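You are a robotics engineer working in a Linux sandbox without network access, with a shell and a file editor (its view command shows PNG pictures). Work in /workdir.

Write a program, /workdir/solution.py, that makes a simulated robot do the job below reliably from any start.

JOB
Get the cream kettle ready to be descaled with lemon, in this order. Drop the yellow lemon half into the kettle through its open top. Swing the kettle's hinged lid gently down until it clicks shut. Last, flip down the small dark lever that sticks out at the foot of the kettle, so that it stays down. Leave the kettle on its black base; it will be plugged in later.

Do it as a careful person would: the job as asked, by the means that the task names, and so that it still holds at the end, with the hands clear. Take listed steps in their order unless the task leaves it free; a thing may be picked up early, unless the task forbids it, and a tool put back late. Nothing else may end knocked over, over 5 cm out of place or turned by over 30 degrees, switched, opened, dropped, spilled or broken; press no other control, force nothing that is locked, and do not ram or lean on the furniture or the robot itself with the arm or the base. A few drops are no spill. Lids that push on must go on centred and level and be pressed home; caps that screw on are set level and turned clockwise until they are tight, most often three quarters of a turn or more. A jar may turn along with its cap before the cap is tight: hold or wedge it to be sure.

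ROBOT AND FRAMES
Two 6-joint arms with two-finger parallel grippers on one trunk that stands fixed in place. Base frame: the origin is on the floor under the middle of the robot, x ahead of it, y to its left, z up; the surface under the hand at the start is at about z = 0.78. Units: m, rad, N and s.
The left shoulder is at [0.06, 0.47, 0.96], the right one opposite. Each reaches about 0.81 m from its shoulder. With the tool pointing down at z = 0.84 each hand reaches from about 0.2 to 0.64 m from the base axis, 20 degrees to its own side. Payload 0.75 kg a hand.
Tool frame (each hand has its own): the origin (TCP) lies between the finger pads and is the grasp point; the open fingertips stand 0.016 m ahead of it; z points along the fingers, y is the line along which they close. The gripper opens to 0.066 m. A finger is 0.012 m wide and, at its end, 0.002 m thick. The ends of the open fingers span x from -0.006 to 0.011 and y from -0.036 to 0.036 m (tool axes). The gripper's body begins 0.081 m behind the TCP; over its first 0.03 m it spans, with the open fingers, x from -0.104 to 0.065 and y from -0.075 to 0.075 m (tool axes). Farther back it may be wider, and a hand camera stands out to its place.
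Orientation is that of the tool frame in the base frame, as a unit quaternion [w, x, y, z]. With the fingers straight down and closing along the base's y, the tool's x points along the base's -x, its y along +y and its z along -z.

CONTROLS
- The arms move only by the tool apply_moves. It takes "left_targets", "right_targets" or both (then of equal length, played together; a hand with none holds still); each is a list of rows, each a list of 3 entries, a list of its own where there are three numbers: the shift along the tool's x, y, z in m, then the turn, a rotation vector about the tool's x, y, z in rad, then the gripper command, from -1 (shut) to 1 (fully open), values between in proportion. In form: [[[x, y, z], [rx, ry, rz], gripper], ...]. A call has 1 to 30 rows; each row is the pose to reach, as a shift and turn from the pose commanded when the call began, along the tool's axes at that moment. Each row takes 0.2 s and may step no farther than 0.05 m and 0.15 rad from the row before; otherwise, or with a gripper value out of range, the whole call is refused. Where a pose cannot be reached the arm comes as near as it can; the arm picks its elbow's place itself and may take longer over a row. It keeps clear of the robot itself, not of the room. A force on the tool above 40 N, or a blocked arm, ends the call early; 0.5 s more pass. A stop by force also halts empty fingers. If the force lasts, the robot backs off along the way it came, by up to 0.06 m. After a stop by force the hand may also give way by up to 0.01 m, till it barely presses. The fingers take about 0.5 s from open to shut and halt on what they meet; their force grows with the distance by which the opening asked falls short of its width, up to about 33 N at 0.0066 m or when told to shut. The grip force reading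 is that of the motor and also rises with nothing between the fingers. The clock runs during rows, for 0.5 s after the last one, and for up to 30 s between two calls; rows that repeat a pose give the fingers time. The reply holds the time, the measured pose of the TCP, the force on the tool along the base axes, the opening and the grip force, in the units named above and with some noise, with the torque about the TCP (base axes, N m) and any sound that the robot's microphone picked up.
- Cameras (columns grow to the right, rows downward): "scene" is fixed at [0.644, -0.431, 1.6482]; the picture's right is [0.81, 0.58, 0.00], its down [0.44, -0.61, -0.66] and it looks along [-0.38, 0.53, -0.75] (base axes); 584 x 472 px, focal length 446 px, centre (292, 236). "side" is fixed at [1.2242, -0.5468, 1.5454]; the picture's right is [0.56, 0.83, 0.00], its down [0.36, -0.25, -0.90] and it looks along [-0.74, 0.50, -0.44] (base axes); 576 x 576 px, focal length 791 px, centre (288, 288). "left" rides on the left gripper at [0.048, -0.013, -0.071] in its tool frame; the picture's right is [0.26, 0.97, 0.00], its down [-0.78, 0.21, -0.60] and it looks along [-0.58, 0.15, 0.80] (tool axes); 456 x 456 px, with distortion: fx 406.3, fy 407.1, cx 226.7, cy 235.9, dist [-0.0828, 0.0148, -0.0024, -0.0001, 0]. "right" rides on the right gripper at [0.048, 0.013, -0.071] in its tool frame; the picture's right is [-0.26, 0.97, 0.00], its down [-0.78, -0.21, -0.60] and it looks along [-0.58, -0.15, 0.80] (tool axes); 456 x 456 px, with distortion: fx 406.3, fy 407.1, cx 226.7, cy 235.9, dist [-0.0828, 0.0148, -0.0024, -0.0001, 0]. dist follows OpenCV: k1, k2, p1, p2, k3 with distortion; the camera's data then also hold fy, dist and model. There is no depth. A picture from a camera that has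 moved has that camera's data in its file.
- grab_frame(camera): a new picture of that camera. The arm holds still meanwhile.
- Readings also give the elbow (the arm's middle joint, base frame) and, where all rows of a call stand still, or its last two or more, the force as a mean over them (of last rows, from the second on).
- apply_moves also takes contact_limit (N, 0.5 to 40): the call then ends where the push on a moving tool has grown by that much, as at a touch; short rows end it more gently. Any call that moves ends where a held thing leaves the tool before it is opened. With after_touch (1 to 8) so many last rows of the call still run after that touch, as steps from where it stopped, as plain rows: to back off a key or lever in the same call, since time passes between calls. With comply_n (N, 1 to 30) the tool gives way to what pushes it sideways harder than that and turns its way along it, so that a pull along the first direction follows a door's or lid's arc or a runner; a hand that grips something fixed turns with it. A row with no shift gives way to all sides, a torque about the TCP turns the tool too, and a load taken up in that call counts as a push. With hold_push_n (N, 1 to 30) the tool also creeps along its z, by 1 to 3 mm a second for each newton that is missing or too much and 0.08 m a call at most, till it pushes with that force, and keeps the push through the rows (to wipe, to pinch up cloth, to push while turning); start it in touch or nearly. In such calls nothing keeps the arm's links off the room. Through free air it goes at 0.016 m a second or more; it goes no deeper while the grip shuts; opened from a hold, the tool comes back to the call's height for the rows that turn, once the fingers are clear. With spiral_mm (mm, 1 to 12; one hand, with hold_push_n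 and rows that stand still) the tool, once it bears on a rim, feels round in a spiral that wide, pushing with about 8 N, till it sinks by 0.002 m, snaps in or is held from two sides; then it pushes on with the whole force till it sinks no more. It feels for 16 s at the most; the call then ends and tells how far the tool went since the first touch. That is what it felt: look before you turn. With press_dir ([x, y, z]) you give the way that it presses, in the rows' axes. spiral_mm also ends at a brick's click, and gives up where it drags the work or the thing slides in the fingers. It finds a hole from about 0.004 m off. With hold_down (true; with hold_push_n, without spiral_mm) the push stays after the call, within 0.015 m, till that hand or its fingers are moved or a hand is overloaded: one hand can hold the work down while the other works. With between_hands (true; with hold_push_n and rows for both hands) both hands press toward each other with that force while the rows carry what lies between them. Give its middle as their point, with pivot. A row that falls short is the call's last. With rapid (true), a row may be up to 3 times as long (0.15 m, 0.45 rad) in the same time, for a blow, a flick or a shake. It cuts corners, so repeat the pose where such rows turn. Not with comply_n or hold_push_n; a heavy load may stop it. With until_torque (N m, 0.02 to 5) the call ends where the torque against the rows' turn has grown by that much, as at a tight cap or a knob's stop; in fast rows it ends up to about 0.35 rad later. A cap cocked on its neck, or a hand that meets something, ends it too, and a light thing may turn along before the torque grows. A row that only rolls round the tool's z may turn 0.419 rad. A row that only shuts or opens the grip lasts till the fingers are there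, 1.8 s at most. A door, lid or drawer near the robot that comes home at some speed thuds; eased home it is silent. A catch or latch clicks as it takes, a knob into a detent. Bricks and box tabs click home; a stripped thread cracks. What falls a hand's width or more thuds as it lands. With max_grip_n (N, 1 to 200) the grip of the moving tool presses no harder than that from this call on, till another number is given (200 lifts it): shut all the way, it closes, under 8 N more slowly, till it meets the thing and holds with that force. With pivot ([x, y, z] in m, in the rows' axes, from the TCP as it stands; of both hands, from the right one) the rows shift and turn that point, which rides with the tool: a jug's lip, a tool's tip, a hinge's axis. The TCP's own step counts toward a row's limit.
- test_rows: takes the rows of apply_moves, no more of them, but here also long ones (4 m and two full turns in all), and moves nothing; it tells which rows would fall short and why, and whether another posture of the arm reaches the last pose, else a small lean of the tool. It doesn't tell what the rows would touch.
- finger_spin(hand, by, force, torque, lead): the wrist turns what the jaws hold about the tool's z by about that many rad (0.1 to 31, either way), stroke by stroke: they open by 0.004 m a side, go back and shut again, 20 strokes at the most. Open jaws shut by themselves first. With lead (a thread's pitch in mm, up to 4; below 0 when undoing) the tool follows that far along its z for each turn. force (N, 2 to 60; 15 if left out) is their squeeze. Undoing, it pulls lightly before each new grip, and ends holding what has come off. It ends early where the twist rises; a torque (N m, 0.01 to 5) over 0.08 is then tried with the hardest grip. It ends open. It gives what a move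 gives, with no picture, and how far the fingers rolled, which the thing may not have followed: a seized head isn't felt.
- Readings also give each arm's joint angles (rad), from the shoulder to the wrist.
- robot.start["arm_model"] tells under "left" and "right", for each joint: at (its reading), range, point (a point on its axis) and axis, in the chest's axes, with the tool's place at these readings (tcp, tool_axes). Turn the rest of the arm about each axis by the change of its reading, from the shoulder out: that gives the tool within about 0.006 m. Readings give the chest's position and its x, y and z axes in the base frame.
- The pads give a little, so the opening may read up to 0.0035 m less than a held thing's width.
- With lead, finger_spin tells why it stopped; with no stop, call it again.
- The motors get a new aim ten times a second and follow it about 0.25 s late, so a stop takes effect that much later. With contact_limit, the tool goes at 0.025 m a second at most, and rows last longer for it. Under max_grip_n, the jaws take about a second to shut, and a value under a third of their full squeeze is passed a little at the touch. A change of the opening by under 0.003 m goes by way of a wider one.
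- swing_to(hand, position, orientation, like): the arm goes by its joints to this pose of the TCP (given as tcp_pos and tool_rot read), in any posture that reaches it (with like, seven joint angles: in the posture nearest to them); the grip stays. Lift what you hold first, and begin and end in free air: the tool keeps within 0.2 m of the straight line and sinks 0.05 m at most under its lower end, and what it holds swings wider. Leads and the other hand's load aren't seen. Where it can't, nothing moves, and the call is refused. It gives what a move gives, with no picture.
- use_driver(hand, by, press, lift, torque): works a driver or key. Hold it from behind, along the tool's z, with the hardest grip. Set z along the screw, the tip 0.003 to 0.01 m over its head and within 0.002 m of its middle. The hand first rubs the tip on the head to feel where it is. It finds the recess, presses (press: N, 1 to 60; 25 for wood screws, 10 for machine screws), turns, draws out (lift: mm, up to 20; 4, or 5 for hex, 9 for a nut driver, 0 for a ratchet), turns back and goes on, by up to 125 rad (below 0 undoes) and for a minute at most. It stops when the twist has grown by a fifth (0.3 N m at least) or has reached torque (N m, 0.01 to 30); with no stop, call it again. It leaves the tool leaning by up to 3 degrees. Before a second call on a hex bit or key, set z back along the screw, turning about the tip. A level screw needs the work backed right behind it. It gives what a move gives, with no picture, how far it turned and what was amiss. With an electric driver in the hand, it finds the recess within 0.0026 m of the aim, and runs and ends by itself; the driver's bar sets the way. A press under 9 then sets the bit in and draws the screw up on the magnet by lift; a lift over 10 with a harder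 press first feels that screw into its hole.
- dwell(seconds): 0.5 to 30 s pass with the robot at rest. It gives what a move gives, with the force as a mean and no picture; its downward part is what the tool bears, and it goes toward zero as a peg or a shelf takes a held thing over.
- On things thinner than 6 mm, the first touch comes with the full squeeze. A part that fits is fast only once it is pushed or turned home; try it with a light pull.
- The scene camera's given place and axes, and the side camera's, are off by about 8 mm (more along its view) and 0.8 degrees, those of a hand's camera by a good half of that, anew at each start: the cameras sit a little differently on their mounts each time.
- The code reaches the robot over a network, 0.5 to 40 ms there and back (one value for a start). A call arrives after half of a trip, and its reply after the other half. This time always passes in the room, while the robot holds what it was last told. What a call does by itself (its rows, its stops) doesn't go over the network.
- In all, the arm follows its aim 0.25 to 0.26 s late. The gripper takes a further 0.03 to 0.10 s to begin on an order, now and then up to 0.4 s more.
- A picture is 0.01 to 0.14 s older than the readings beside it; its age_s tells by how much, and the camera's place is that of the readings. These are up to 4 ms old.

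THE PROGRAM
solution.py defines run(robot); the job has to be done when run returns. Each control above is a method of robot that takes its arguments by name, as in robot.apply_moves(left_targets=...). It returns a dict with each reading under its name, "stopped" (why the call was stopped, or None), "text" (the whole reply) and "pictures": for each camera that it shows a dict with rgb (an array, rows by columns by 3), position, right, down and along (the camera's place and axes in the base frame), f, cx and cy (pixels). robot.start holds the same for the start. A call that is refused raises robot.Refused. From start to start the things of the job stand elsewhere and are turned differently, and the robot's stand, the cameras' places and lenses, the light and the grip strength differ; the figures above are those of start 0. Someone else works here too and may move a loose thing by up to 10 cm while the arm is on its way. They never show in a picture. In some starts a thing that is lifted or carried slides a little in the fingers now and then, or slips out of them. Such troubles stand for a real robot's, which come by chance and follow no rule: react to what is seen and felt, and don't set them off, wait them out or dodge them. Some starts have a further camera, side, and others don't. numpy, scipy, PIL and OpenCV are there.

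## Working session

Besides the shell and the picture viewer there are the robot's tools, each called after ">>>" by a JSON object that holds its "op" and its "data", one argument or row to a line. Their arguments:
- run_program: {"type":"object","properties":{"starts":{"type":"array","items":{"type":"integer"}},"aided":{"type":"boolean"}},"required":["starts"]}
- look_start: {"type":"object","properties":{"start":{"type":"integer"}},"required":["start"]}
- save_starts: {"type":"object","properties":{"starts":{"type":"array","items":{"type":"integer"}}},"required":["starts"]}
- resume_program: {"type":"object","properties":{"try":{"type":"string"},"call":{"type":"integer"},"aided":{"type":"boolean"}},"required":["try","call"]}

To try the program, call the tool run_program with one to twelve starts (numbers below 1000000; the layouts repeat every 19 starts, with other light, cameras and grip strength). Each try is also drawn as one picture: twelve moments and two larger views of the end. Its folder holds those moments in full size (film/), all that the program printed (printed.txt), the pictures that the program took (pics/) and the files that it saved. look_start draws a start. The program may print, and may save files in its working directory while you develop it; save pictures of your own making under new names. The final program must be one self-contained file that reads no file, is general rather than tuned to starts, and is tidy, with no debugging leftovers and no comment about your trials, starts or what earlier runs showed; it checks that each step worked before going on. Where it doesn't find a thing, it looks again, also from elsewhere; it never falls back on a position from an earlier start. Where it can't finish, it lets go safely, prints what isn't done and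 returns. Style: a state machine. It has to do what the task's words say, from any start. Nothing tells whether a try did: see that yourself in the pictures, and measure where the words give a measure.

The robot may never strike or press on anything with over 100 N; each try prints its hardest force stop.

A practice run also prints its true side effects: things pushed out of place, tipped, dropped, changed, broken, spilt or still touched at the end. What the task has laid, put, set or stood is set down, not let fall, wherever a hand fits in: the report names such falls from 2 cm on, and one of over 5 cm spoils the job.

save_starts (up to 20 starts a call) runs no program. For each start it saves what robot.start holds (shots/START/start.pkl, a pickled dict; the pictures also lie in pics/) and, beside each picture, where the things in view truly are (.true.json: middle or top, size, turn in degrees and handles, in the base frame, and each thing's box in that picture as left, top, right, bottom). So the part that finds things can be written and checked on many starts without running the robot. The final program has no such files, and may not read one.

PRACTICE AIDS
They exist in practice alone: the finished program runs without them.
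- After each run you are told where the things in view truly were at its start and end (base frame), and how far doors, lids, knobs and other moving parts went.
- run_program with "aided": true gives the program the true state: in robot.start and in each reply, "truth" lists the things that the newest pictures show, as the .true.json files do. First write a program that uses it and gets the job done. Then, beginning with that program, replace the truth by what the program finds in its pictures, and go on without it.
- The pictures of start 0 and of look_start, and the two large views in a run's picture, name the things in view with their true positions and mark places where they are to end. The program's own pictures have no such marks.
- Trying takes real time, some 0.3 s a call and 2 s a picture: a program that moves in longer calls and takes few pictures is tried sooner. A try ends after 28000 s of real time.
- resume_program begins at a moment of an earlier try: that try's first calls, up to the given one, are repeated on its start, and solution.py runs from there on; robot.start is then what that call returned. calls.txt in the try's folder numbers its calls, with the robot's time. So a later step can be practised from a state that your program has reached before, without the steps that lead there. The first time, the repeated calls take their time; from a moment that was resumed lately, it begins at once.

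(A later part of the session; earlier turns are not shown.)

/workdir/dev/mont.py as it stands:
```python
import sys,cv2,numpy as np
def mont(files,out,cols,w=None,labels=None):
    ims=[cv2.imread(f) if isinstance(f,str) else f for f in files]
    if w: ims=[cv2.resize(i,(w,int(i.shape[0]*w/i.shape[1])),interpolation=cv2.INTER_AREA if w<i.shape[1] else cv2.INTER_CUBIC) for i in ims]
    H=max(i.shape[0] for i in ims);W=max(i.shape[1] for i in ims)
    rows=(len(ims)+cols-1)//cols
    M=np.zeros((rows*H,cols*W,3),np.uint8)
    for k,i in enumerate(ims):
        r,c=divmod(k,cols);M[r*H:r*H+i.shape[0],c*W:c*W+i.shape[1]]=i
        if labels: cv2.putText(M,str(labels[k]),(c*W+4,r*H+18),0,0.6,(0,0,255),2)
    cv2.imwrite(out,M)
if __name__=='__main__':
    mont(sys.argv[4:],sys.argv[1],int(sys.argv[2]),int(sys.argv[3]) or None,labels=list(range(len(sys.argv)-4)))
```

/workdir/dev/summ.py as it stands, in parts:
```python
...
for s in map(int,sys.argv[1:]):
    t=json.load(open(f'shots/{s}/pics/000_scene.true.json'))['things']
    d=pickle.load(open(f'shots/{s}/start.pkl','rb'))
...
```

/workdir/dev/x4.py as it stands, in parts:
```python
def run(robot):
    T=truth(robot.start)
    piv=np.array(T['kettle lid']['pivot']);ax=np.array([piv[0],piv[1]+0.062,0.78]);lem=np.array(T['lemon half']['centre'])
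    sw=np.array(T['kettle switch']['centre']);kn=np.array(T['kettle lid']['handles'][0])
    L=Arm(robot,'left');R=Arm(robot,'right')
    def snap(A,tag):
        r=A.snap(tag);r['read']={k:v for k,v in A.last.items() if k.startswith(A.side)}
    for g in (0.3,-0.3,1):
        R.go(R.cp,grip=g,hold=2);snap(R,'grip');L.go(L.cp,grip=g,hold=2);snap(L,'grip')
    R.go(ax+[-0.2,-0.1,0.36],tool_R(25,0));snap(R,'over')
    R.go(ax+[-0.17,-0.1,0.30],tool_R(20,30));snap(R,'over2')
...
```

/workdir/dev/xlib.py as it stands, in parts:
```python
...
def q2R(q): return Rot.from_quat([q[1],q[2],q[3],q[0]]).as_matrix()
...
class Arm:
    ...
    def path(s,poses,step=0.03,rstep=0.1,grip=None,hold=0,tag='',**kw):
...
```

View /workdir/viz/a.png

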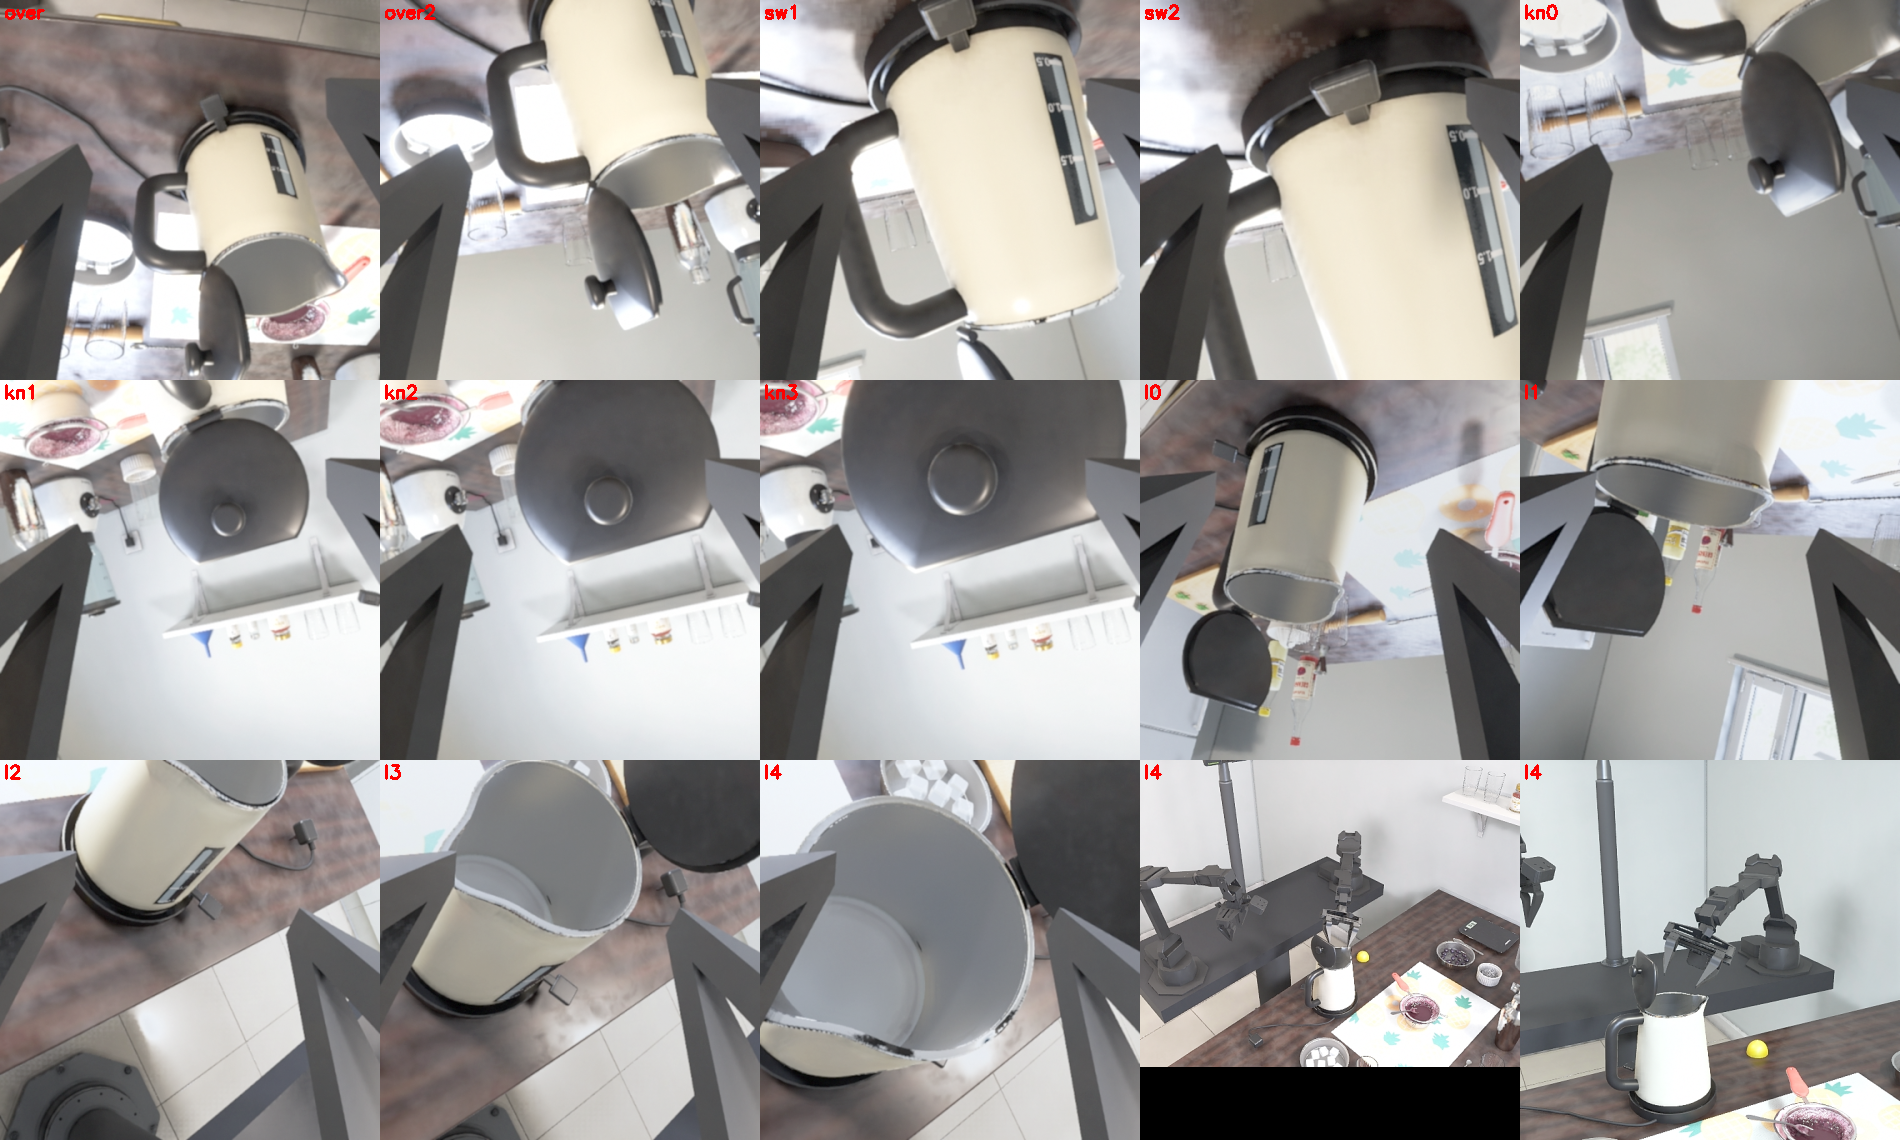

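```bash
cd /workdir; cat > dev/vis.py <<'E'
import numpy as np, cv2
from scipy.spatial.transform import Rotation as Rot
from scipy.spatial import ConvexHull
from scipy.ndimage import map_coordinates
def unit(v): return v/np.maximum(np.linalg.norm(v,axis=-1,keepdims=True),1e-12)
def pose(R=np.eye(3),p=(0,0,0)):
    T=np.eye(4);T[:3,:3]=R;T[:3,3]=p;return T
def rot(axis,deg): return Rot.from_euler(axis,deg,degrees=True).as_matrix()
def apply(T,P): return P@T[:3,:3].T+T[:3,3]
def twist(x,about=(0,0,0)):
    R=Rot.from_rotvec(x[3:6]).as_matrix();a=np.asarray(about,float);return pose(R,x[:3]+a-R@a)
class View:
    def __init__(s,pic):
        s.K=np.array([[pic['f'],0,pic['cx']],[0,pic.get('fy',pic['f']),pic['cy']],[0,0,1.]])
        rgb=np.ascontiguousarray(pic['rgb'])
        if pic.get('dist') is not None: rgb=cv2.undistort(rgb,s.K,np.array(pic['dist'],float))
        s.rgb=rgb;s.h,s.w=rgb.shape[:2]
        U,_,V=np.linalg.svd(np.array([pic['right'],pic['down'],pic['along']]).T)
        s.T=pose(U@V,pic['position'])
        g=cv2.GaussianBlur(rgb.astype(np.float32).mean(2),(0,0),1.0)
        s.lum=np.sqrt(g+8)
        s.gx=cv2.Sobel(s.lum,cv2.CV_32F,1,0)/8;s.gy=cv2.Sobel(s.lum,cv2.CV_32F,0,1)/8
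    def px(s,P):
        return P[...,:2]/np.maximum(P[...,2:],1e-3)*[s.K[0,0],s.K[1,1]]+s.K[:2,2]
    def inside(s,uv,m=3): return (uv[...,0]>m)&(uv[...,0]<s.w-1-m)&(uv[...,1]>m)&(uv[...,1]<s.h-1-m)
def samp(img,uv):
    uv=uv.astype(np.float32);return cv2.remap(img,uv[...,0],uv[...,1],cv2.INTER_LINEAR)
def normals(v,C,E):
    P,T,N=E[:,:3],E[:,3:6],E[:,6:9]
    uv=v.px(apply(C,P));t=unit(v.px(apply(C,P+1e-4*T))-uv);n=np.stack([t[:,1],-t[:,0]],1)
    n*=np.where(((v.px(apply(C,P+1e-4*N))-uv)*n).sum(1)<0,-1,1)[:,None]
    return uv,n
def response(gx,gy,n,pol,g0=0.12):
    a=gx*n[...,0]+gy*n[...,1];b=np.abs(gx*n[...,1]-gy*n[...,0])
    a=np.maximum(np.where(pol==0,np.abs(a),a*pol)-b,0)
    return a
def match(v,uv,n,pol,sig,g0=0.15):
    L=int(np.ceil(2.5*sig))+1;o=np.arange(-L,L+.1,0.5)
    q=uv[:,None]+o[None,:,None]*n[:,None]
    a=response(samp(v.gx,q),samp(v.gy,q),n[:,None],pol[:,None])
    pk=np.zeros_like(a,bool);pk[:,1:-1]=(a[:,1:-1]>=a[:,:-2])&(a[:,1:-1]>a[:,2:])
    s=a/(a+g0)*pk;sc=s*np.exp(-0.5*(o/sig)**2);k=np.clip(sc.argmax(1),1,len(o)-2);i=np.arange(len(k))
    l,c,r=a[i,k-1],a[i,k],a[i,k+1];d=o[k]+0.5*np.clip(0.5*(l-r)/np.minimum(l-2*c+r,-1e-9),-.5,.5)
    return d,sc[i,k]
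def curve(P,N,pol,tag):
    T=unit(np.gradient(P,axis=0));o=np.ones((len(P),1))
    return np.hstack([P,T,np.broadcast_to(N,P.shape),pol*o,tag*o])
def tube(P,rad,eye,side,pol,tag):
    N=side*unit(np.cross(np.gradient(P,axis=0),P-eye));E=curve(P,N,pol,tag);E[:,:3]+=rad*N;return E
def ring(r,z,a,cx=0.): return np.stack([cx+r*np.cos(a),r*np.sin(a),z+0*a],-1)
def lathe(prof,cx=0.,n=48):
    a=np.linspace(0,2*np.pi,n,endpoint=False);return np.vstack([ring(r,z,a,cx) for r,z in prof])
def outline(V,eye,step,pol,tag,memo):
    c=V.mean(0)
    if tag not in memo:
        w=unit(c-eye);u=unit(np.cross(w,[0.3,0.5,0.8]));d=V-eye
        q=(d@np.array([u,np.cross(w,u)]).T)/(d@w)[:,None]
        i=ConvexHull(q).vertices;j=np.roll(i,-1);cum=np.r_[0,np.cumsum(np.linalg.norm(q[j]-q[i],axis=1))]
        s=np.arange(0,cum[-1],step/np.linalg.norm(c-eye));k=np.searchsorted(cum,s,'right')-1
        memo[tag]=i[k],j[k],((s-cum[k])/(cum[k+1]-cum[k]))[:,None]
    i,j,f=memo[tag];P=V[i]*(1-f)+V[j]*f;o=np.ones((len(P),1))
    return np.hstack([P,unit(V[j]-V[i]),unit(P-c),pol*o,tag*o])
def hidden(P,eye,V,margin=0.0012):
    H=ConvexHull(V).equations;a=P@H[:,:3].T+H[:,3]+margin;b=(eye-P)@H[:,:3].T
    t=-a/np.where(np.abs(b)<1e-12,1e-12,b)
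    return np.maximum(np.where(b<0,t,0).max(1),0)<np.minimum(np.where(b>=0,t,1).min(1),1)
E
cat > dev/fcal.py <<'E'
import sys;sys.path.insert(0,'dev')
from vis import *
from xlib import q2R
import pickle,glob
from scipy.optimize import least_squares
from scipy.sparse import lil_matrix
from mont import mont
# finger edges in tool frame for finger sign s, opening w
def fedges(m,w):
    out=[]
    for s in(-1,1):
        f=np.linspace(0.04,1,30)[:,None]
        A=np.array([m[0],s*(w/2+m[1]),m[2]]);A2=np.array([m[3],s*(w/2+m[4]),-0.02])
        B=np.array([-m[5],s*(w/2+m[6]),0.016]);B2=np.array([-m[7],s*(w/2+m[8]),-0.03])
        out.append(curve(A+(A2-A)*f,[1,0,0],0,0))
        out.append(curve(B+(B2-B)*f,[0,-s,0],0,1))
        g=np.linspace(.2,.8,10)[:,None];A0=np.array([m[5],s*(w/2+m[6]),0.016])
        out.append(curve(A0+(B-A0)*g,[0,-s,0],0,2))
    return np.vstack(out)
def draw(v,C,E,k=1,col=None):
    im=(255*(v.rgb[...,::-1]/255.)**0.6).astype(np.uint8);im=cv2.resize(im,None,fx=k,fy=k,interpolation=cv2.INTER_CUBIC)
    for p in v.px(apply(C,E[:,:3])): cv2.circle(im,tuple(int(round(x)) for x in (p+.5)*k-.5),1,(0,0,255),-1)
    return im
if __name__=='__main__':
    m=np.array([0.005,0.002,0.016,0.012,0.014,0.005,0,0.016,0]);ims=[]
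    L=pickle.load(open('runs/005_start8/log.pkl','rb'))[:6]
    for r in L:
        c=r['cam'];v=View(r['pictures'][c]);rd=r['read'];Tt=pose(q2R(rd[c+'_tool_rot']),rd[c+'_tcp_pos'])
        print(rd[c+'_grip_width'],(np.linalg.inv(Tt)@v.T)[:3,3])
        ims.append(draw(v,np.linalg.inv(v.T)@Tt,fedges(m,rd[c+'_grip_width'])))
    mont(ims[::2]+ims[1::2],'viz/a.png',3)
E
python3 dev/fcal.py
```

```text
0.0431 [ 0.04813854  0.01397063 -0.07070186]
0.0432 [ 0.04837597 -0.01134399 -0.07179275]
0.023 [ 0.04799693  0.0140702  -0.07079862]
0.0229 [ 0.04825333 -0.01143995 -0.07179355]
0.0657 [ 0.04799652  0.0139708  -0.07069802]
0.0656 [ 0.04827677 -0.01144419 -0.07189335]
```

View /workdir/viz/a.png

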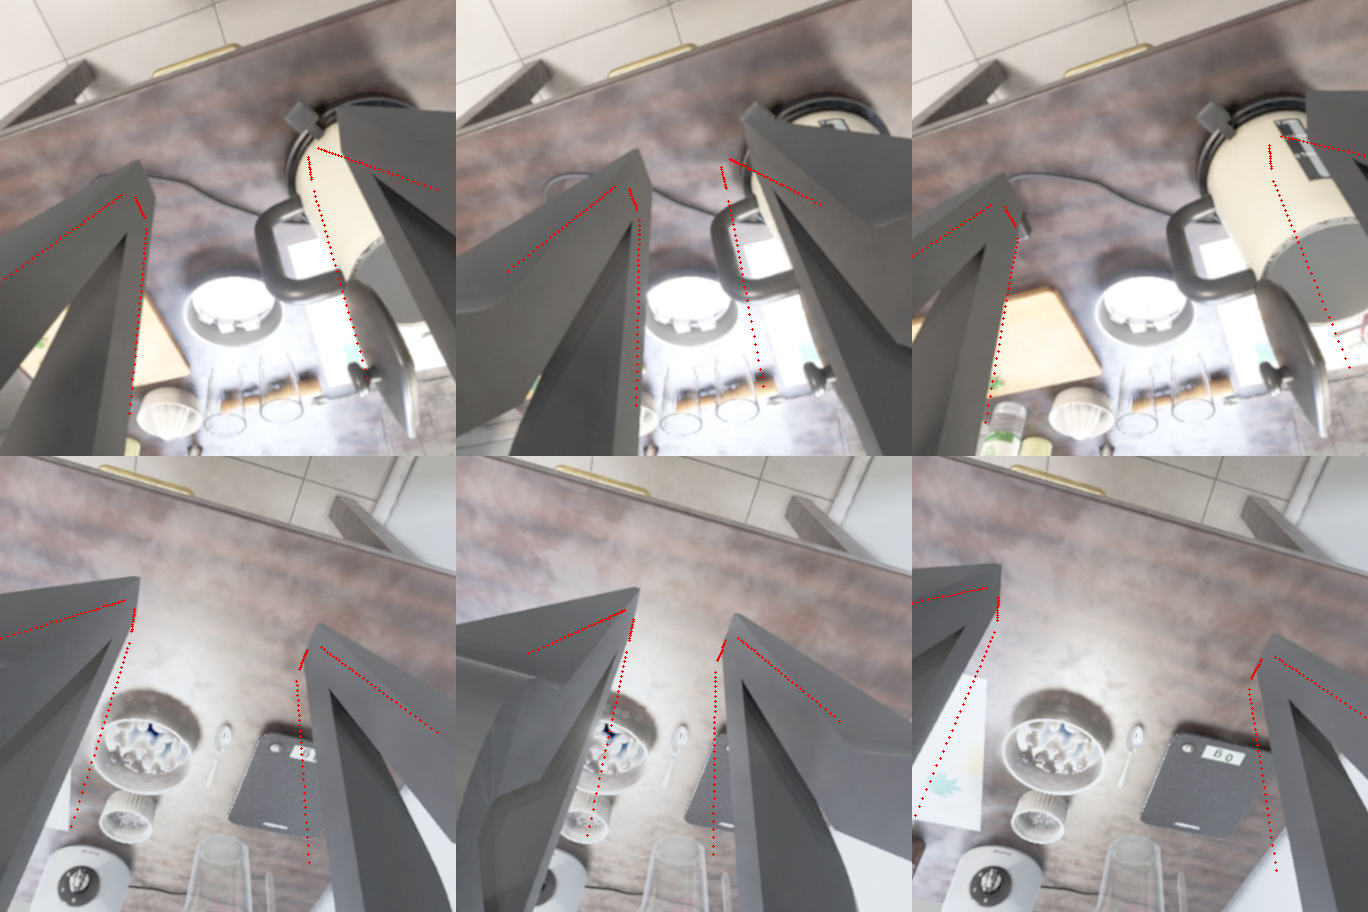

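```bash
cd /workdir; cat > dev/fcal2.py <<'E'
import sys;sys.path.insert(0,'dev')
from fcal import *
groups=[]
for s in range(19):
    d=pickle.load(open(f'shots/{s}/start.pkl','rb'))
    for c in('left','right'):
        v=View(d['pictures'][c]);Tt=pose(q2R(d[c+'_tool_rot']),d[c+'_tcp_pos'])
        if s in(5,15,8):
            vs=[(View(r['pictures'][c]),r['read'][c+'_grip_width']) for r in pickle.load(open(f'runs/005_start{s}/log.pkl','rb')) if r['cam']==c]
        else: vs=[]
        groups.append(dict(s=s,c=c,M=np.linalg.inv(Tt)@v.T,vs=[(v,d[c+'_grip_width'])]+vs[:5],x=np.zeros(6)))
def camC(g,x): return np.linalg.inv(twist(x,g['M'][:3,3])@g['M'])
m=np.array([0.005,0.002,0.016,0.014,0.014,0.005,0,0.016,0.001])
def search(g,m):
    r=np.arange(-0.012,0.0121,0.001);D=np.stack(np.meshgrid(r,r,r,indexing='ij'),-1).reshape(-1,3);S=-(D**2).sum(1)/0.004**2*0.002*len(g['vs'])
    C=camC(g,np.zeros(6))
    for v,w in g['vs']:
        E=fedges(m,w)[::2];uv,n=normals(v,C,E);q=v.px(apply(C,E[None,:,:3]-D[:,None]))
        gx=cv2.GaussianBlur(v.gx,(0,0),2.5)*2.5;gy=cv2.GaussianBlur(v.gy,(0,0),2.5)*2.5
        a=response(samp(gx,q),samp(gy,q),n[None],E[None,:,9]);S+=(a/(a+0.15)).mean(1)
    g['x']=np.r_[D[S.argmax()],0,0,0]
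for outer in range(3):
  for g in groups: search(g,m)
  for sig in(6,4,3,2,1.5,1.5):
    A=np.zeros((9+6*len(groups),)*2);b=np.zeros(len(A));tot=[]
    for gi,g in enumerate(groups):
        idx=np.r_[np.arange(9),9+6*gi+np.arange(6)];g['q']=[]
        for v,w in g['vs']:
            C=camC(g,g['x']);E=fedges(m,w);uv,n=normals(v,C,E);d,sc=match(v,uv,n,E[:,9],sig);sc*=v.inside(uv);g['q'].append(sc[v.inside(uv)].mean())
            J=[]
            for k in range(15):
                e=np.zeros(15);e[k]=1e-5
                J.append(((v.px(apply(camC(g,g['x']+e[9:]),fedges(m+e[:9],w)[:,:3]))-uv)*n).sum(1)/1e-5)
            J=np.array(J).T;W=sc/(1+(d/(sig*.6))**2)*0.3
            A[np.ix_(idx,idx)]+=J.T@(W[:,None]*J);b[idx]+=J.T@(W*d);tot.append(np.average(np.abs(d),weights=W))
        pw=1/np.array([.003]*3+[np.radians(.35)]*3)**2;A[idx[9:],idx[9:]]+=pw;b[idx[9:]]-=pw*g['x']
    A[np.arange(9),np.arange(9)]+=1/0.01**2
    dx=np.linalg.solve(A,b);m+=dx[:9]
    for gi,g in enumerate(groups): g['x']+=dx[9+6*gi:15+6*gi]
  print(m.round(4).tolist(),np.mean(tot))
X=np.array([g['x'] for g in groups]);print('mean',X.mean(0).round(4),'std',X.std(0).round(4),'max',np.abs(X).max(0).round(4))
for c in('left','right'): print(c,np.array([g['x'] for g in groups if g['c']==c]).mean(0).round(4))
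print([(g['s'],g['c'][0],round(float(np.mean(g['q'])),2)) for g in groups])
pickle.dump({(g['s'],g['c']):twist(g['x'],g['M'][:3,3])@g['M'] for g in groups},open('dev/mounts.pkl','wb'))
gs=sorted(groups,key=lambda g:np.mean(g['q']))[:6]
mont([draw(g['vs'][0][0],camC(g,g['x']),fedges(m,g['vs'][0][1])) for g in gs],'viz/a.png',3)
E
time python3 dev/fcal2.py
```

```text
[0.0082, 0.0016, 0.0166, 0.0156, 0.0175, 0.0014, -0.0001, 0.0178, 0.0045] 0.2205423808180999
[0.0084, 0.0016, 0.0164, 0.0157, 0.0175, 0.0013, -0.0001, 0.0177, 0.0045] 0.21517731123130618
[0.0084, 0.0017, 0.0162, 0.0157, 0.0175, 0.0013, -0.0001, 0.0177, 0.0045] 0.21739993722524947
mean [ 0.     -0.0002  0.0005 -0.0004  0.0001  0.0011] std [0.0038 0.0036 0.0034 0.0035 0.0024 0.0038] max [0.0112 0.0087 0.0086 0.0088 0.0066 0.0096]
left [ 0.0007  0.0002  0.0005 -0.0007  0.0004 -0.0002]
right [-0.0007 -0.0006  0.0004 -0.0001 -0.0002  0.0025]
[(0, 'l', 0.74), (0, 'r', 0.75), (1, 'l', 0.69), (1, 'r', 0.69), (2, 'l', 0.71), (2, 'r', 0.7), (3, 'l', 0.79), (3, 'r', 0.72), (4, 'l', 0.69), (4, 'r', 0.72), (5, 'l', 0.72), (5, 'r', 0.77), (6, 'l', 0.67), (6, 'r', 0.77), (7, 'l', 0.77), (7, 'r', 0.72), (8, 'l', 0.74), (8, 'r', 0.7), (9, 'l', 0.74), (9, 'r', 0.72), (10, 'l', 0.65), (10, 'r', 0.72), (11, 'l', 0.74), (11, 'r', 0.78), (12, 'l', 0.68), (12, 'r', 0.71), (13, 'l', 0.65), (13, 'r', 0.77), (14, 'l', 0.76), (14, 'r', 0.75), (15, 'l', 0.74), (15, 'r', 0.74), (16, 'l', 0.74), (16, 'r', 0.76), (17, 'l', 0.71), (17, 'r', 0.53), (18, 'l', 0.71), (18, 'r', 0.78)]
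real	1m24.034s
user	1m18.878s
sys	0m9.598s
```

View /workdir/viz/a.png

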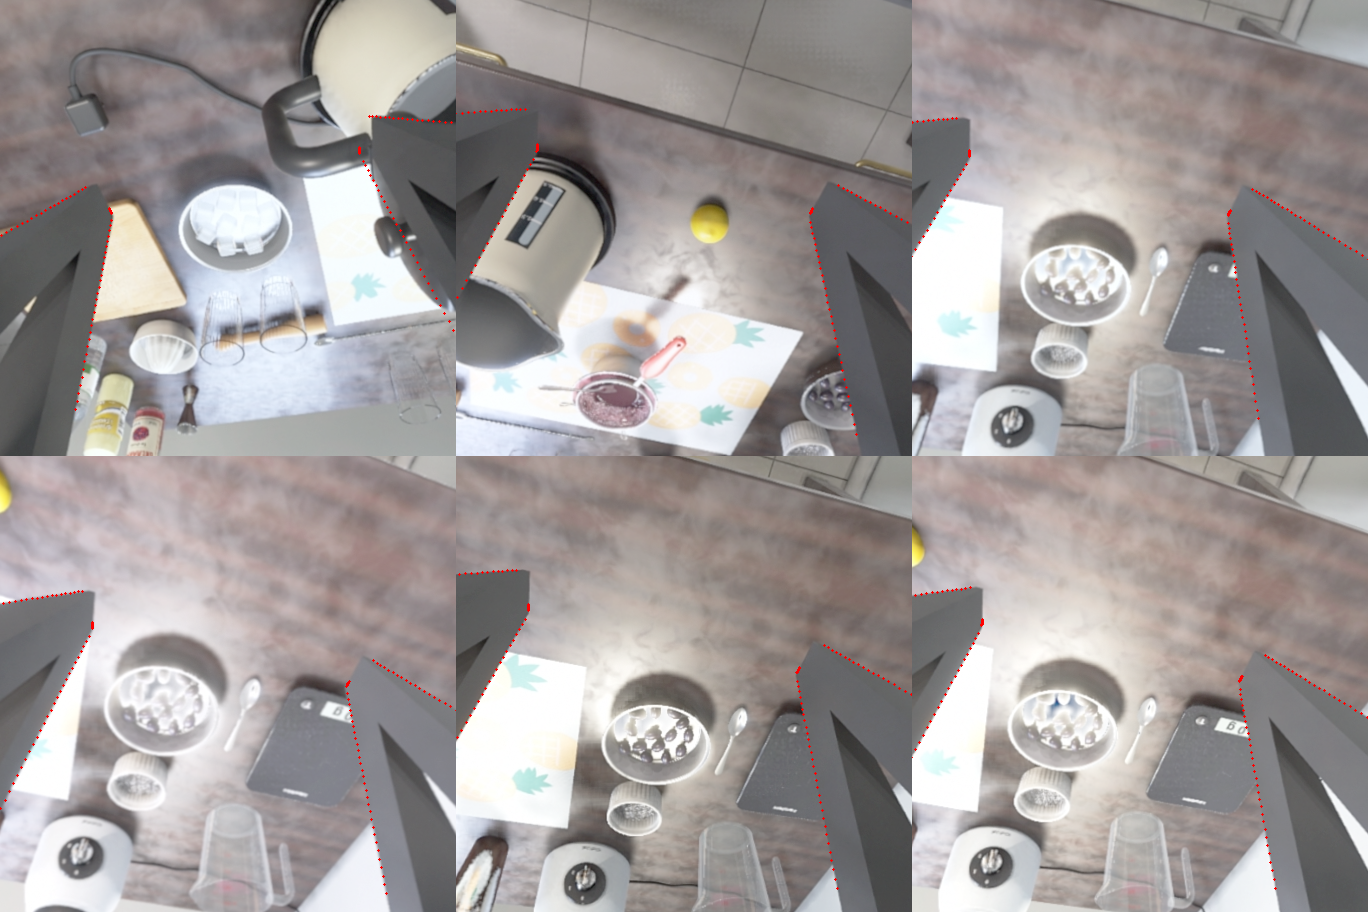

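```bash
cd /workdir; cat > dev/kmod.py <<'E'
import sys;sys.path.insert(0,'dev')
from vis import *
from xlib import q2R
from fcal import draw
import pickle,json
from mont import mont
M0=dict(r0=.078,z0=.034,r1=.060,z1=.208,rr=.0585,zr=.210,rt=.002,sp=.018,spw=22.,spz=0.,
 g0=66.,g1=82.,gz0=.05,gz1=.15,hx=.129,hz0=.065,hz1=.192,hc=.025,hr=.012,
 lc=.062,lr=.060,lcut=.105,lz0=-.004,lz1=.001,ld=.008,kx=.075,kr=.0105,kz0=.018,kz1=.028,
 pa=120.,p0=.099,p1=.126,pw=.013,pz=.042,br=.0895,bz=.02)
def lidT(a): return pose(rot('y',-a),[-.062,0,.215])
def levT(m,a): return pose(rot('z',m['pa']))@pose(rot('y',a),[.0726,0,.038])
def solids(m,lid,lev):
    body=lathe([(m['r0'],.016),(m['r0'],m['z0']),(m['r1'],m['z1'])],n=32)
    V=lathe([(m['lr']-.001,m['lz0']),(m['lr'],(m['lz0']+m['lz1'])/2),(m['lr']-.001,m['lz1']),(m['lr']*.7,m['lz1']+m['ld']*.55),(m['lr']*.3,m['lz1']+m['ld']*.92)],m['lc'],72);V[:,0]=np.minimum(V[:,0],m['lcut'])
    h=m['kz1']-m['kz0'];Kb=lathe([(m['kr']-.002,m['kz0']),(m['kr'],m['kz0']+.3*h),(m['kr'],m['kz0']+.7*h),(m['kr']-.002,m['kz1'])],m['kx'],36)
    P=np.array([[x-.0726,y,z-.038] for x in(m['p0'],m['p1']) for y in(-m['pw'],m['pw']) for z in(m['pz']-.006,m['pz'])])
    return body,apply(lidT(lid),V),apply(lidT(lid),Kb),apply(levT(m,lev),P),lathe([(m['br'],0.001),(m['br'],m['bz'])],n=60)
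def edges(m,eye,lid=81.8,lev=0,memo=None):
    memo={} if memo is None else memo;out=[]
    sl=(m['r1']-m['r0'])/(m['z1']-m['z0']);rad=lambda z:m['r0']+sl*(z-m['z0'])
    z=np.linspace(m['z0']+.005,m['z1']-.025,22);ae=np.arctan2(eye[1],eye[0]);da=np.arccos(np.clip(rad(eye[2])/np.hypot(*eye[:2]),-1,1))
    for a in(ae-da,ae+da): out.append(curve(ring(rad(z),z,a+0*z),[np.cos(a),np.sin(a),0],0,0))
    a=np.linspace(-np.pi,np.pi,90);out.append(curve(ring(m['r0'],m['z0'],a),[0,0,1],1,1))
    g=np.exp(-(np.degrees(a)/m['spw'])**2);P=ring(m['rr']+m['sp']*g,m['zr']+m['spz']*g,a)
    for s in(-1,1): out.append(tube(P,m['rt'],eye,s,0,2))
    z=np.linspace(m['gz0']+.003,m['gz1']-.003,16);g0,g1=np.radians([m['g0'],m['g1']])
    for a,s in((g0,-1),(g1,1)): out.append(curve(ring(rad(z),z,a+0*z),[-s*np.sin(a),s*np.cos(a),0],1,3))
    a=np.linspace(g0+.03,g1-.03,6)
    for z,s in((m['gz0'],-1),(m['gz1'],1)): out.append(curve(ring(rad(z),z,a),[0,0,s],1,3))
    c=m['hc'];q=np.linspace(0,np.pi/2,7)[1:-1];x1=m['hx']-c
    H=np.vstack([np.c_[np.linspace(.084,x1,4),[m['hz0']]*4],np.c_[x1+c*np.sin(q),m['hz0']+c-c*np.cos(q)],np.c_[[m['hx']]*12,np.linspace(m['hz0']+c,m['hz1']-c,12)],np.c_[x1+c*np.cos(q),m['hz1']-c+c*np.sin(q)],np.c_[np.linspace(x1,.07,6),[m['hz1']]*6]])
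    H=np.c_[-H[:,0],0*H[:,0],H[:,1]]
    for s in(-1,1): out.append(tube(H,m['hr'],eye,s,1,4))
    body,V,Kb,P,B=solids(m,lid,lev)
    out+=[outline(V,eye,.005,1,5,memo),outline(Kb,eye,.003,0,6,memo),outline(P,eye,.003,0,7,memo),outline(B,eye,.01,1,8,memo)]
    return np.vstack(out)
def fingers(w):
    return [np.array([[x,s*(w/2+y),z] for x,y,z in[(.0084,0,.016),(-.0013,0,.016),(.0084,.002,.016),(-.0013,.002,.016),(.021,.029,-.046),(.021,.006,-.046),(-.0234,.006,-.046),(-.0234,.029,-.046)]]) for s in(-1,1)]
def visible(m,E,eye,v,C,lid=81.8,lev=0):
    body,V,Kb,P,B=solids(m,lid,lev);tag=E[:,10];X=E[:,:3];uv=v.px(apply(C,X));ok=v.inside(uv)
    ok&=~(hidden(X,eye,body,.002)&(tag!=2))&~(hidden(X,eye,V)&(tag!=5))&~hidden(X,eye,P)
    ok&=~((tag==5)&hidden(X,eye,Kb))
    face=(unit(X*[1,1,0])*unit(eye-X)).sum(1)+.1*unit(eye-X)[:,2]
    ok&=~(np.isin(tag,(1,3))&(face<.2))&~((tag==2)&(eye[2]<.225)&(face<.1))
    if getattr(v,'mask',None) is not None: ok&=samp(v.mask,uv[None])[0]==0
    return ok
def fmask(v,mount,w):
    v.mask=np.zeros((v.h,v.w),np.uint8)
    for F in fingers(w): cv2.fillConvexPoly(v.mask,cv2.convexHull(v.px(apply(np.linalg.inv(mount),F)).astype(np.int32)),255)
    v.mask=cv2.dilate(v.mask,np.ones((9,9),np.uint8))
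def trueK(s):
    t={x['name']:x for x in json.load(open(f'shots/{s}/pics/000_scene.true.json'))['things']};p=t['kettle lid']['pivot']
    return pose(rot('z',90),[p[0],p[1]+.062,.78])
def dataset():
    mounts=pickle.load(open('dev/mounts.pkl','rb'));D=[]
    for s in range(19):
        d=pickle.load(open(f'shots/{s}/start.pkl','rb'))
        for c in('scene','side'):
            v=View(d['pictures'][c]);D.append(dict(s=s,c=c,tag=c,v=v,T=np.linalg.inv(trueK(s))@v.T,hand=False))
        R=[] if s==17 else [dict(cam='right',tag='start',pictures=d['pictures'],read=d)]
        if s in(5,15,8): R+=[r for r in pickle.load(open(f'runs/005_start{s}/log.pkl','rb'))[6:] if 'read' in r]
        for r in R:
            c=r['cam'];v=View(r['pictures'][c]);rd=r['read'];Tt=pose(q2R(rd[c+'_tool_rot']),rd[c+'_tcp_pos']);fmask(v,mounts[s,c],rd[c+'_grip_width'])
            D.append(dict(s=s,c=c,tag=r['tag'],v=v,T=np.linalg.inv(trueK(s))@Tt@mounts[s,c],hand=True,Tt=np.linalg.inv(trueK(s))@Tt))
    for d in D: d['x']=np.zeros(6);d['ab']=(d['Tt'] if d['hand'] else d['T'])[:3,3]
    return D
def camT(d,x): return twist(x,d['ab'])@d['T']
def show(m,ds,out,cols=4,w=456):
    ims=[]
    for d in ds:
        T=camT(d,d['x']);C=np.linalg.inv(T);E=edges(m,T[:3,3]);E=E[visible(m,E,T[:3,3],d['v'],C)]
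        if d['hand']: ims.append(draw(d['v'],C,E,w/456))
        else:
            im=draw(d['v'],C,E,2);c=(d['v'].px(apply(C,np.array([0,0,.15])))*2).astype(int);im=cv2.getRectSubPix(im,(w,w),tuple(map(float,c)));ims.append(im)
    mont(ims,out,cols,labels=[f"{d['s']}{d['tag']}" for d in ds])
if __name__=='__main__':
    D=dataset();show(M0,[d for d in D if (d['s'],d['c']) in((6,'side'),(9,'side'),(16,'side'),(2,'scene'))]+[d for d in D if d['s']==8 and d['tag'] in('over','sw1','kn1','l3')],'viz/a.png')
E
time python3 dev/kmod.py
```

```text
real	0m5.044s
user	0m4.195s
sys	0m1.403s
```

View /workdir/viz/a.png

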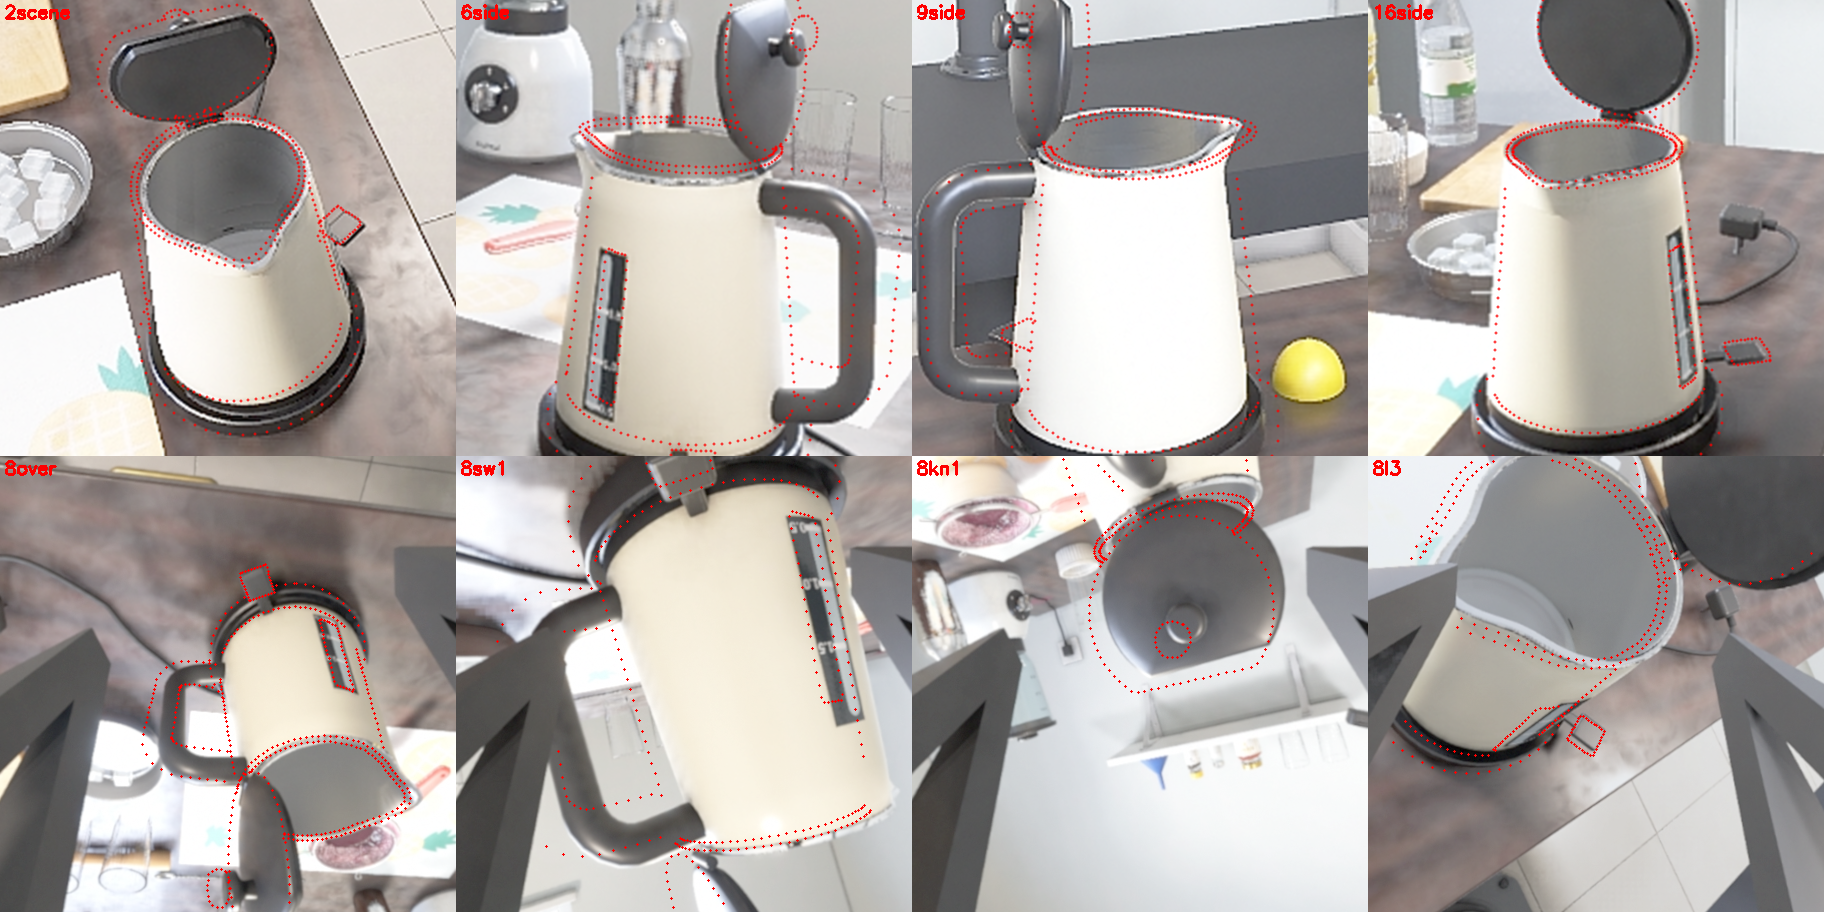

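```bash
cd /workdir; cat > dev/kcal.py <<'E'
import sys;sys.path.insert(0,'dev')
from kmod import *
D=dataset();m=dict(M0);m['hz0']=.055;m['hz1']=.193
keys=[k for k in m if k not in('pa','br')];n=len(keys)
step={k:(1e-2 if k in('spw','g0','g1') else 1e-5) for k in keys};prior={k:(10 if k in('spw','g0','g1') else .005) for k in keys}
def coarse(d):
    v=d['v'];T=camT(d,d['x']);C=np.linalg.inv(T);E=edges(m,T[:3,3]);E=E[visible(m,E,T[:3,3],v,C)];uv,nn=normals(v,C,E)
    L=40 if d['hand'] else 20;r=np.arange(-L,L+1,2.);S=np.stack(np.meshgrid(r,r),-1).reshape(-1,2)
    gx=cv2.GaussianBlur(v.gx,(0,0),2.)*2;gy=cv2.GaussianBlur(v.gy,(0,0),2.)*2;q=uv[None]+S[:,None]
    a=response(samp(gx,q),samp(gy,q),nn[None],E[None,:,9]);s=S[(a/(a+.15)).mean(1).argmax()]
    rv=T[:3,:3]@np.array([s[1],-s[0],0])/v.K[0,0];T2=pose(Rot.from_rotvec(rv).as_matrix()@T[:3,:3],T[:3,3])
    X=T2@np.linalg.inv(d['T']);d['x']=np.r_[apply(X,d['ab'])-d['ab'],Rot.from_matrix(X[:3,:3]).as_rotvec()]
for d in D: coarse(d)
for it,sig in enumerate((8,8,6,6,4,4,3,3,2,2,2,1.5,1.5,1.5)):
    A=np.zeros((n+6*len(D),)*2);b=np.zeros(len(A));res={}
    for gi,d in enumerate(D):
        v=d['v'];idx=np.r_[np.arange(n),n+6*gi+np.arange(6)];T=camT(d,d['x']);C=np.linalg.inv(T);eye=T[:3,3];memo={}
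        E=edges(m,eye,memo=memo);ok=visible(m,E,eye,v,C);E=E[ok];uv,nn=normals(v,C,E);sg=sig*(1 if d['hand'] else .7);dd,sc=match(v,uv,nn,E[:,9],sg);J=[]
        for k in keys:
            if it<2: J.append(0*dd);continue
            m2=dict(m);m2[k]+=step[k];J.append(((v.px(apply(C,edges(m2,eye,memo=memo)[ok,:3]))-uv)*nn).sum(1)/step[k])
        for k in range(6):
            e=np.zeros(6);e[k]=1e-5;J.append(((v.px(apply(np.linalg.inv(camT(d,d['x']+e)),E[:,:3]))-uv)*nn).sum(1)/1e-5)
        J=np.array(J).T;W=sc/(1+(dd/(sg*.6))**2)*.3;d['q']=sc.mean()
        for t in range(9):
            if d['hand']: res.setdefault(t,[]).extend(np.c_[np.abs(dd),sc][E[:,10]==t])
        A[np.ix_(idx,idx)]+=J.T@(W[:,None]*J);b[idx]+=J.T@(W*dd)
        pw=1/np.array([.01]*3+[np.radians(3)]*3 if d['hand'] else [.005]*3+[np.radians(.5)]*3)**2;A[idx[n:],idx[n:]]+=pw;b[idx[n:]]-=pw*d['x']
    A[np.arange(n),np.arange(n)]+=1/np.array([prior[k] for k in keys])**2
    dx=np.linalg.solve(A,b)
    for i,k in enumerate(keys): m[k]+=dx[i]
    for gi,d in enumerate(D): d['x']+=dx[n+6*gi:n+6+6*gi]
print({k:round(float(x),4) for k,x in m.items()});print({t:(np.median(np.array(r)[:,0]).round(2),np.array(r)[:,1].mean().round(2)) for t,r in res.items()})
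pickle.dump((m,[d['x'] for d in D]),open('dev/kfit.pkl','wb'))
X=np.array([d['x'] for d in D if not d['hand']]);print('fixed',X.mean(0).round(4),X.std(0).round(4),np.sort([d['q'] for d in D if not d['hand']]).round(2)[:8])
for d in D:
    if d['hand'] and (d['s'] in(5,8,15) or d['s']<4): print(d['s'],d['c'][0],d['tag'],round(float(d['q']),2),(rot('z',90)@d['x'][:3]*1000).round(1),np.degrees(rot('z',90)@d['x'][3:]).round(1))
show(m,[d for d in D if (d['s'],d['c']) in((6,'side'),)]+[d for d in D if d['s']==8 and d['tag'] in('over2','sw1','sw2','kn0','kn2','l1','l3')],'viz/a.png')
E
time python3 dev/kcal.py
```

```text
{'r0': 0.0795, 'z0': 0.0337, 'r1': 0.0601, 'z1': 0.2081, 'rr': 0.0574, 'zr': 0.2109, 'rt': 0.0018, 'sp': 0.0203, 'spw': 17.3098, 'spz': 0.0015, 'g0': 67.9066, 'g1': 87.9786, 'gz0': 0.0511, 'gz1': 0.161, 'hx': 0.1246, 'hz0': 0.0555, 'hz1': 0.1946, 'hc': 0.0325, 'hr': 0.0106, 'lc': 0.061, 'lr': 0.0576, 'lcut': 0.1022, 'lz0': -0.0045, 'lz1': 0.0024, 'ld': 0.0079, 'kx': 0.0733, 'kr': 0.0111, 'kz0': 0.0188, 'kz1': 0.0268, 'pa': 120.0, 'p0': 0.0969, 'p1': 0.1247, 'pw': 0.0128, 'pz': 0.0421, 'br': 0.0895, 'bz': 0.0202}
{0: (np.float64(0.6), np.float64(0.51)), 1: (np.float64(0.18), np.float64(0.82)), 2: (np.float64(0.7), np.float64(0.61)), 3: (np.float64(0.32), np.float64(0.76)), 4: (np.float64(1.11), np.float64(0.53)), 5: (np.float64(0.5), np.float64(0.63)), 6: (np.float64(0.77), np.float64(0.54)), 7: (np.float64(0.6), np.float64(0.51)), 8: (np.float64(1.24), np.float64(0.41))}
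fixed [ 0.0001  0.0007  0.0008 -0.0004 -0.002  -0.0011] [0.0022 0.0029 0.0029 0.005  0.0043 0.0038] [0.48 0.49 0.51 0.52 0.52 0.52 0.52 0.53]
0 r start 0.61 [ 6.2 -1.1 -3. ] [-1.6  0.7  2.1]
1 r start 0.59 [ 3.6  0.8 -1.8] [ 0.5 -1.   0.6]
2 r start 0.64 [-1.  -4.3 -3.7] [0.7 0.5 1.5]
3 r start 0.59 [-1.8 -1.8 -0.5] [3.  3.3 1.6]
5 r start 0.56 [-0.9  6.9 -2.4] [ 1.3 -2.2  0.4]
5 r over 0.63 [-4.4  4.5 -2.6] [ 1.3 -2.6  0.6]
5 r over2 0.58 [-4.8  7.2  4.5] [ 0.8 -2.2  2. ]
5 r sw1 0.62 [-11.6  10.4   4. ] [ 0.5 -0.3  3.5]
5 r sw2 0.62 [-13.2  10.7   1.7] [0.  0.3 3.5]
5 r kn0 0.54 [-7.4  9.8  6. ] [ 0.2 -2.2  2.1]
5 r kn1 0.63 [-2.4  7.2 -3.2] [-1.8 -1.8 -0.9]
5 r kn2 0.62 [ 3.2  4.5 -2.7] [-1.5 -3.1  1.9]
5 r kn3 0.57 [-0.2  4.4 -2.5] [-1.3 -2.1  0.8]
5 l l0 0.6 [ 1.   1.6 -0.4] [ 0.8  0.2 -0.8]
5 l l1 0.6 [ 3.8  0.8 -0.8] [ 1.   0.9 -0.7]
5 l l2 0.58 [ 2.6  1.1 -2.8] [ 0.9  0.3 -0.5]
5 l l3 0.61 [ 1.1  1.7 -3.5] [ 0.9  0.1 -0.5]
5 l l4 0.58 [ 0.5  1.1 -3.3] [ 1.1  0.  -0.4]
8 r start 0.57 [ 1.5  0.3 -3.2] [ 1.   0.5 -2.6]
8 r over 0.57 [-1.2 -0.4 -3.2] [ 1.2  0.1 -2.6]
8 r over2 0.42 [ 2.  -0.6 -6.5] [ 1.7  0.2 -2.2]
8 r sw1 0.58 [-1.6 -6.3 -0.5] [ 2.   2.6 -1.8]
8 r sw2 0.59 [-2.2 -7.  -2.3] [ 1.7  2.6 -2.6]
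8 r kn0 0.48 [-2.7 -0.6 -0.1] [ 2.4  1.5 -2.1]
8 r kn1 0.59 [1.7 3.2 2.3] [ 1.7  2.3 -3.3]
8 r kn2 0.62 [2.3 2.5 5. ] [ 0.   2.4 -3. ]
8 r kn3 0.54 [ 1.6 -0.4  2.7] [ 0.9  0.6 -2.6]
8 l l0 0.64 [ 2.7  2.  -0.4] [-0.5  2.8  0.1]
8 l l1 0.61 [ 7.3  5.4 -1.8] [-0.3  3.1  1.1]
8 l l2 0.65 [ 7.1  5.  -4.2] [-0.1  2.5  1. ]
8 l l3 0.61 [ 7.5  6.6 -4.7] [-0.5  2.5  1.2]
8 l l4 0.57 [ 6.6  6.2 -3.9] [0.2 2.1 1.7]
15 r start 0.58 [ 7.5 -7.4 -1.7] [-3.1  0.2  0.8]
15 r over 0.63 [  8.9 -10.2  -1.9] [-3.1 -0.6  1.4]
15 r over2 0.58 [11.2 -8.5 -0.7] [-3.4 -0.8  1. ]
15 r sw1 0.37 [10.2 -8.8  1.3] [-1.4 -3.4  3.5]
15 r sw2 0.46 [ 9.6 -0.8  9. ] [-1.6 -2.1  2.6]
15 r kn0 0.5 [10.6 -0.3 -2.2] [-3.8 -0.8 -1.3]
15 r kn1 0.62 [-3.2 10.7 -6. ] [-2.3  1.   3.2]
15 r kn2 0.63 [-4.7  7.3 -5.8] [-3.1  1.5  2.6]
15 r kn3 0.6 [-1.2  4.4 -7.7] [-3.6  0.6  4.2]
15 l l0 0.69 [-0.5 -2.8  5.2] [-2.3  1.8  2.2]
15 l l1 0.63 [ 0.8 -1.1  7.2] [-2.5  2.8  2. ]
15 l l2 0.67 [-1.3 -0.4  5.3] [-2.9  2.4  2.1]
15 l l3 0.65 [-1.2  1.   4.5] [-3.   2.3  2.1]
15 l l4 0.54 [-2.3 -1.6  4.9] [-1.3  1.6  2.1]
real	4m26.810s
user	6m54.770s
sys	0m2.143s
```

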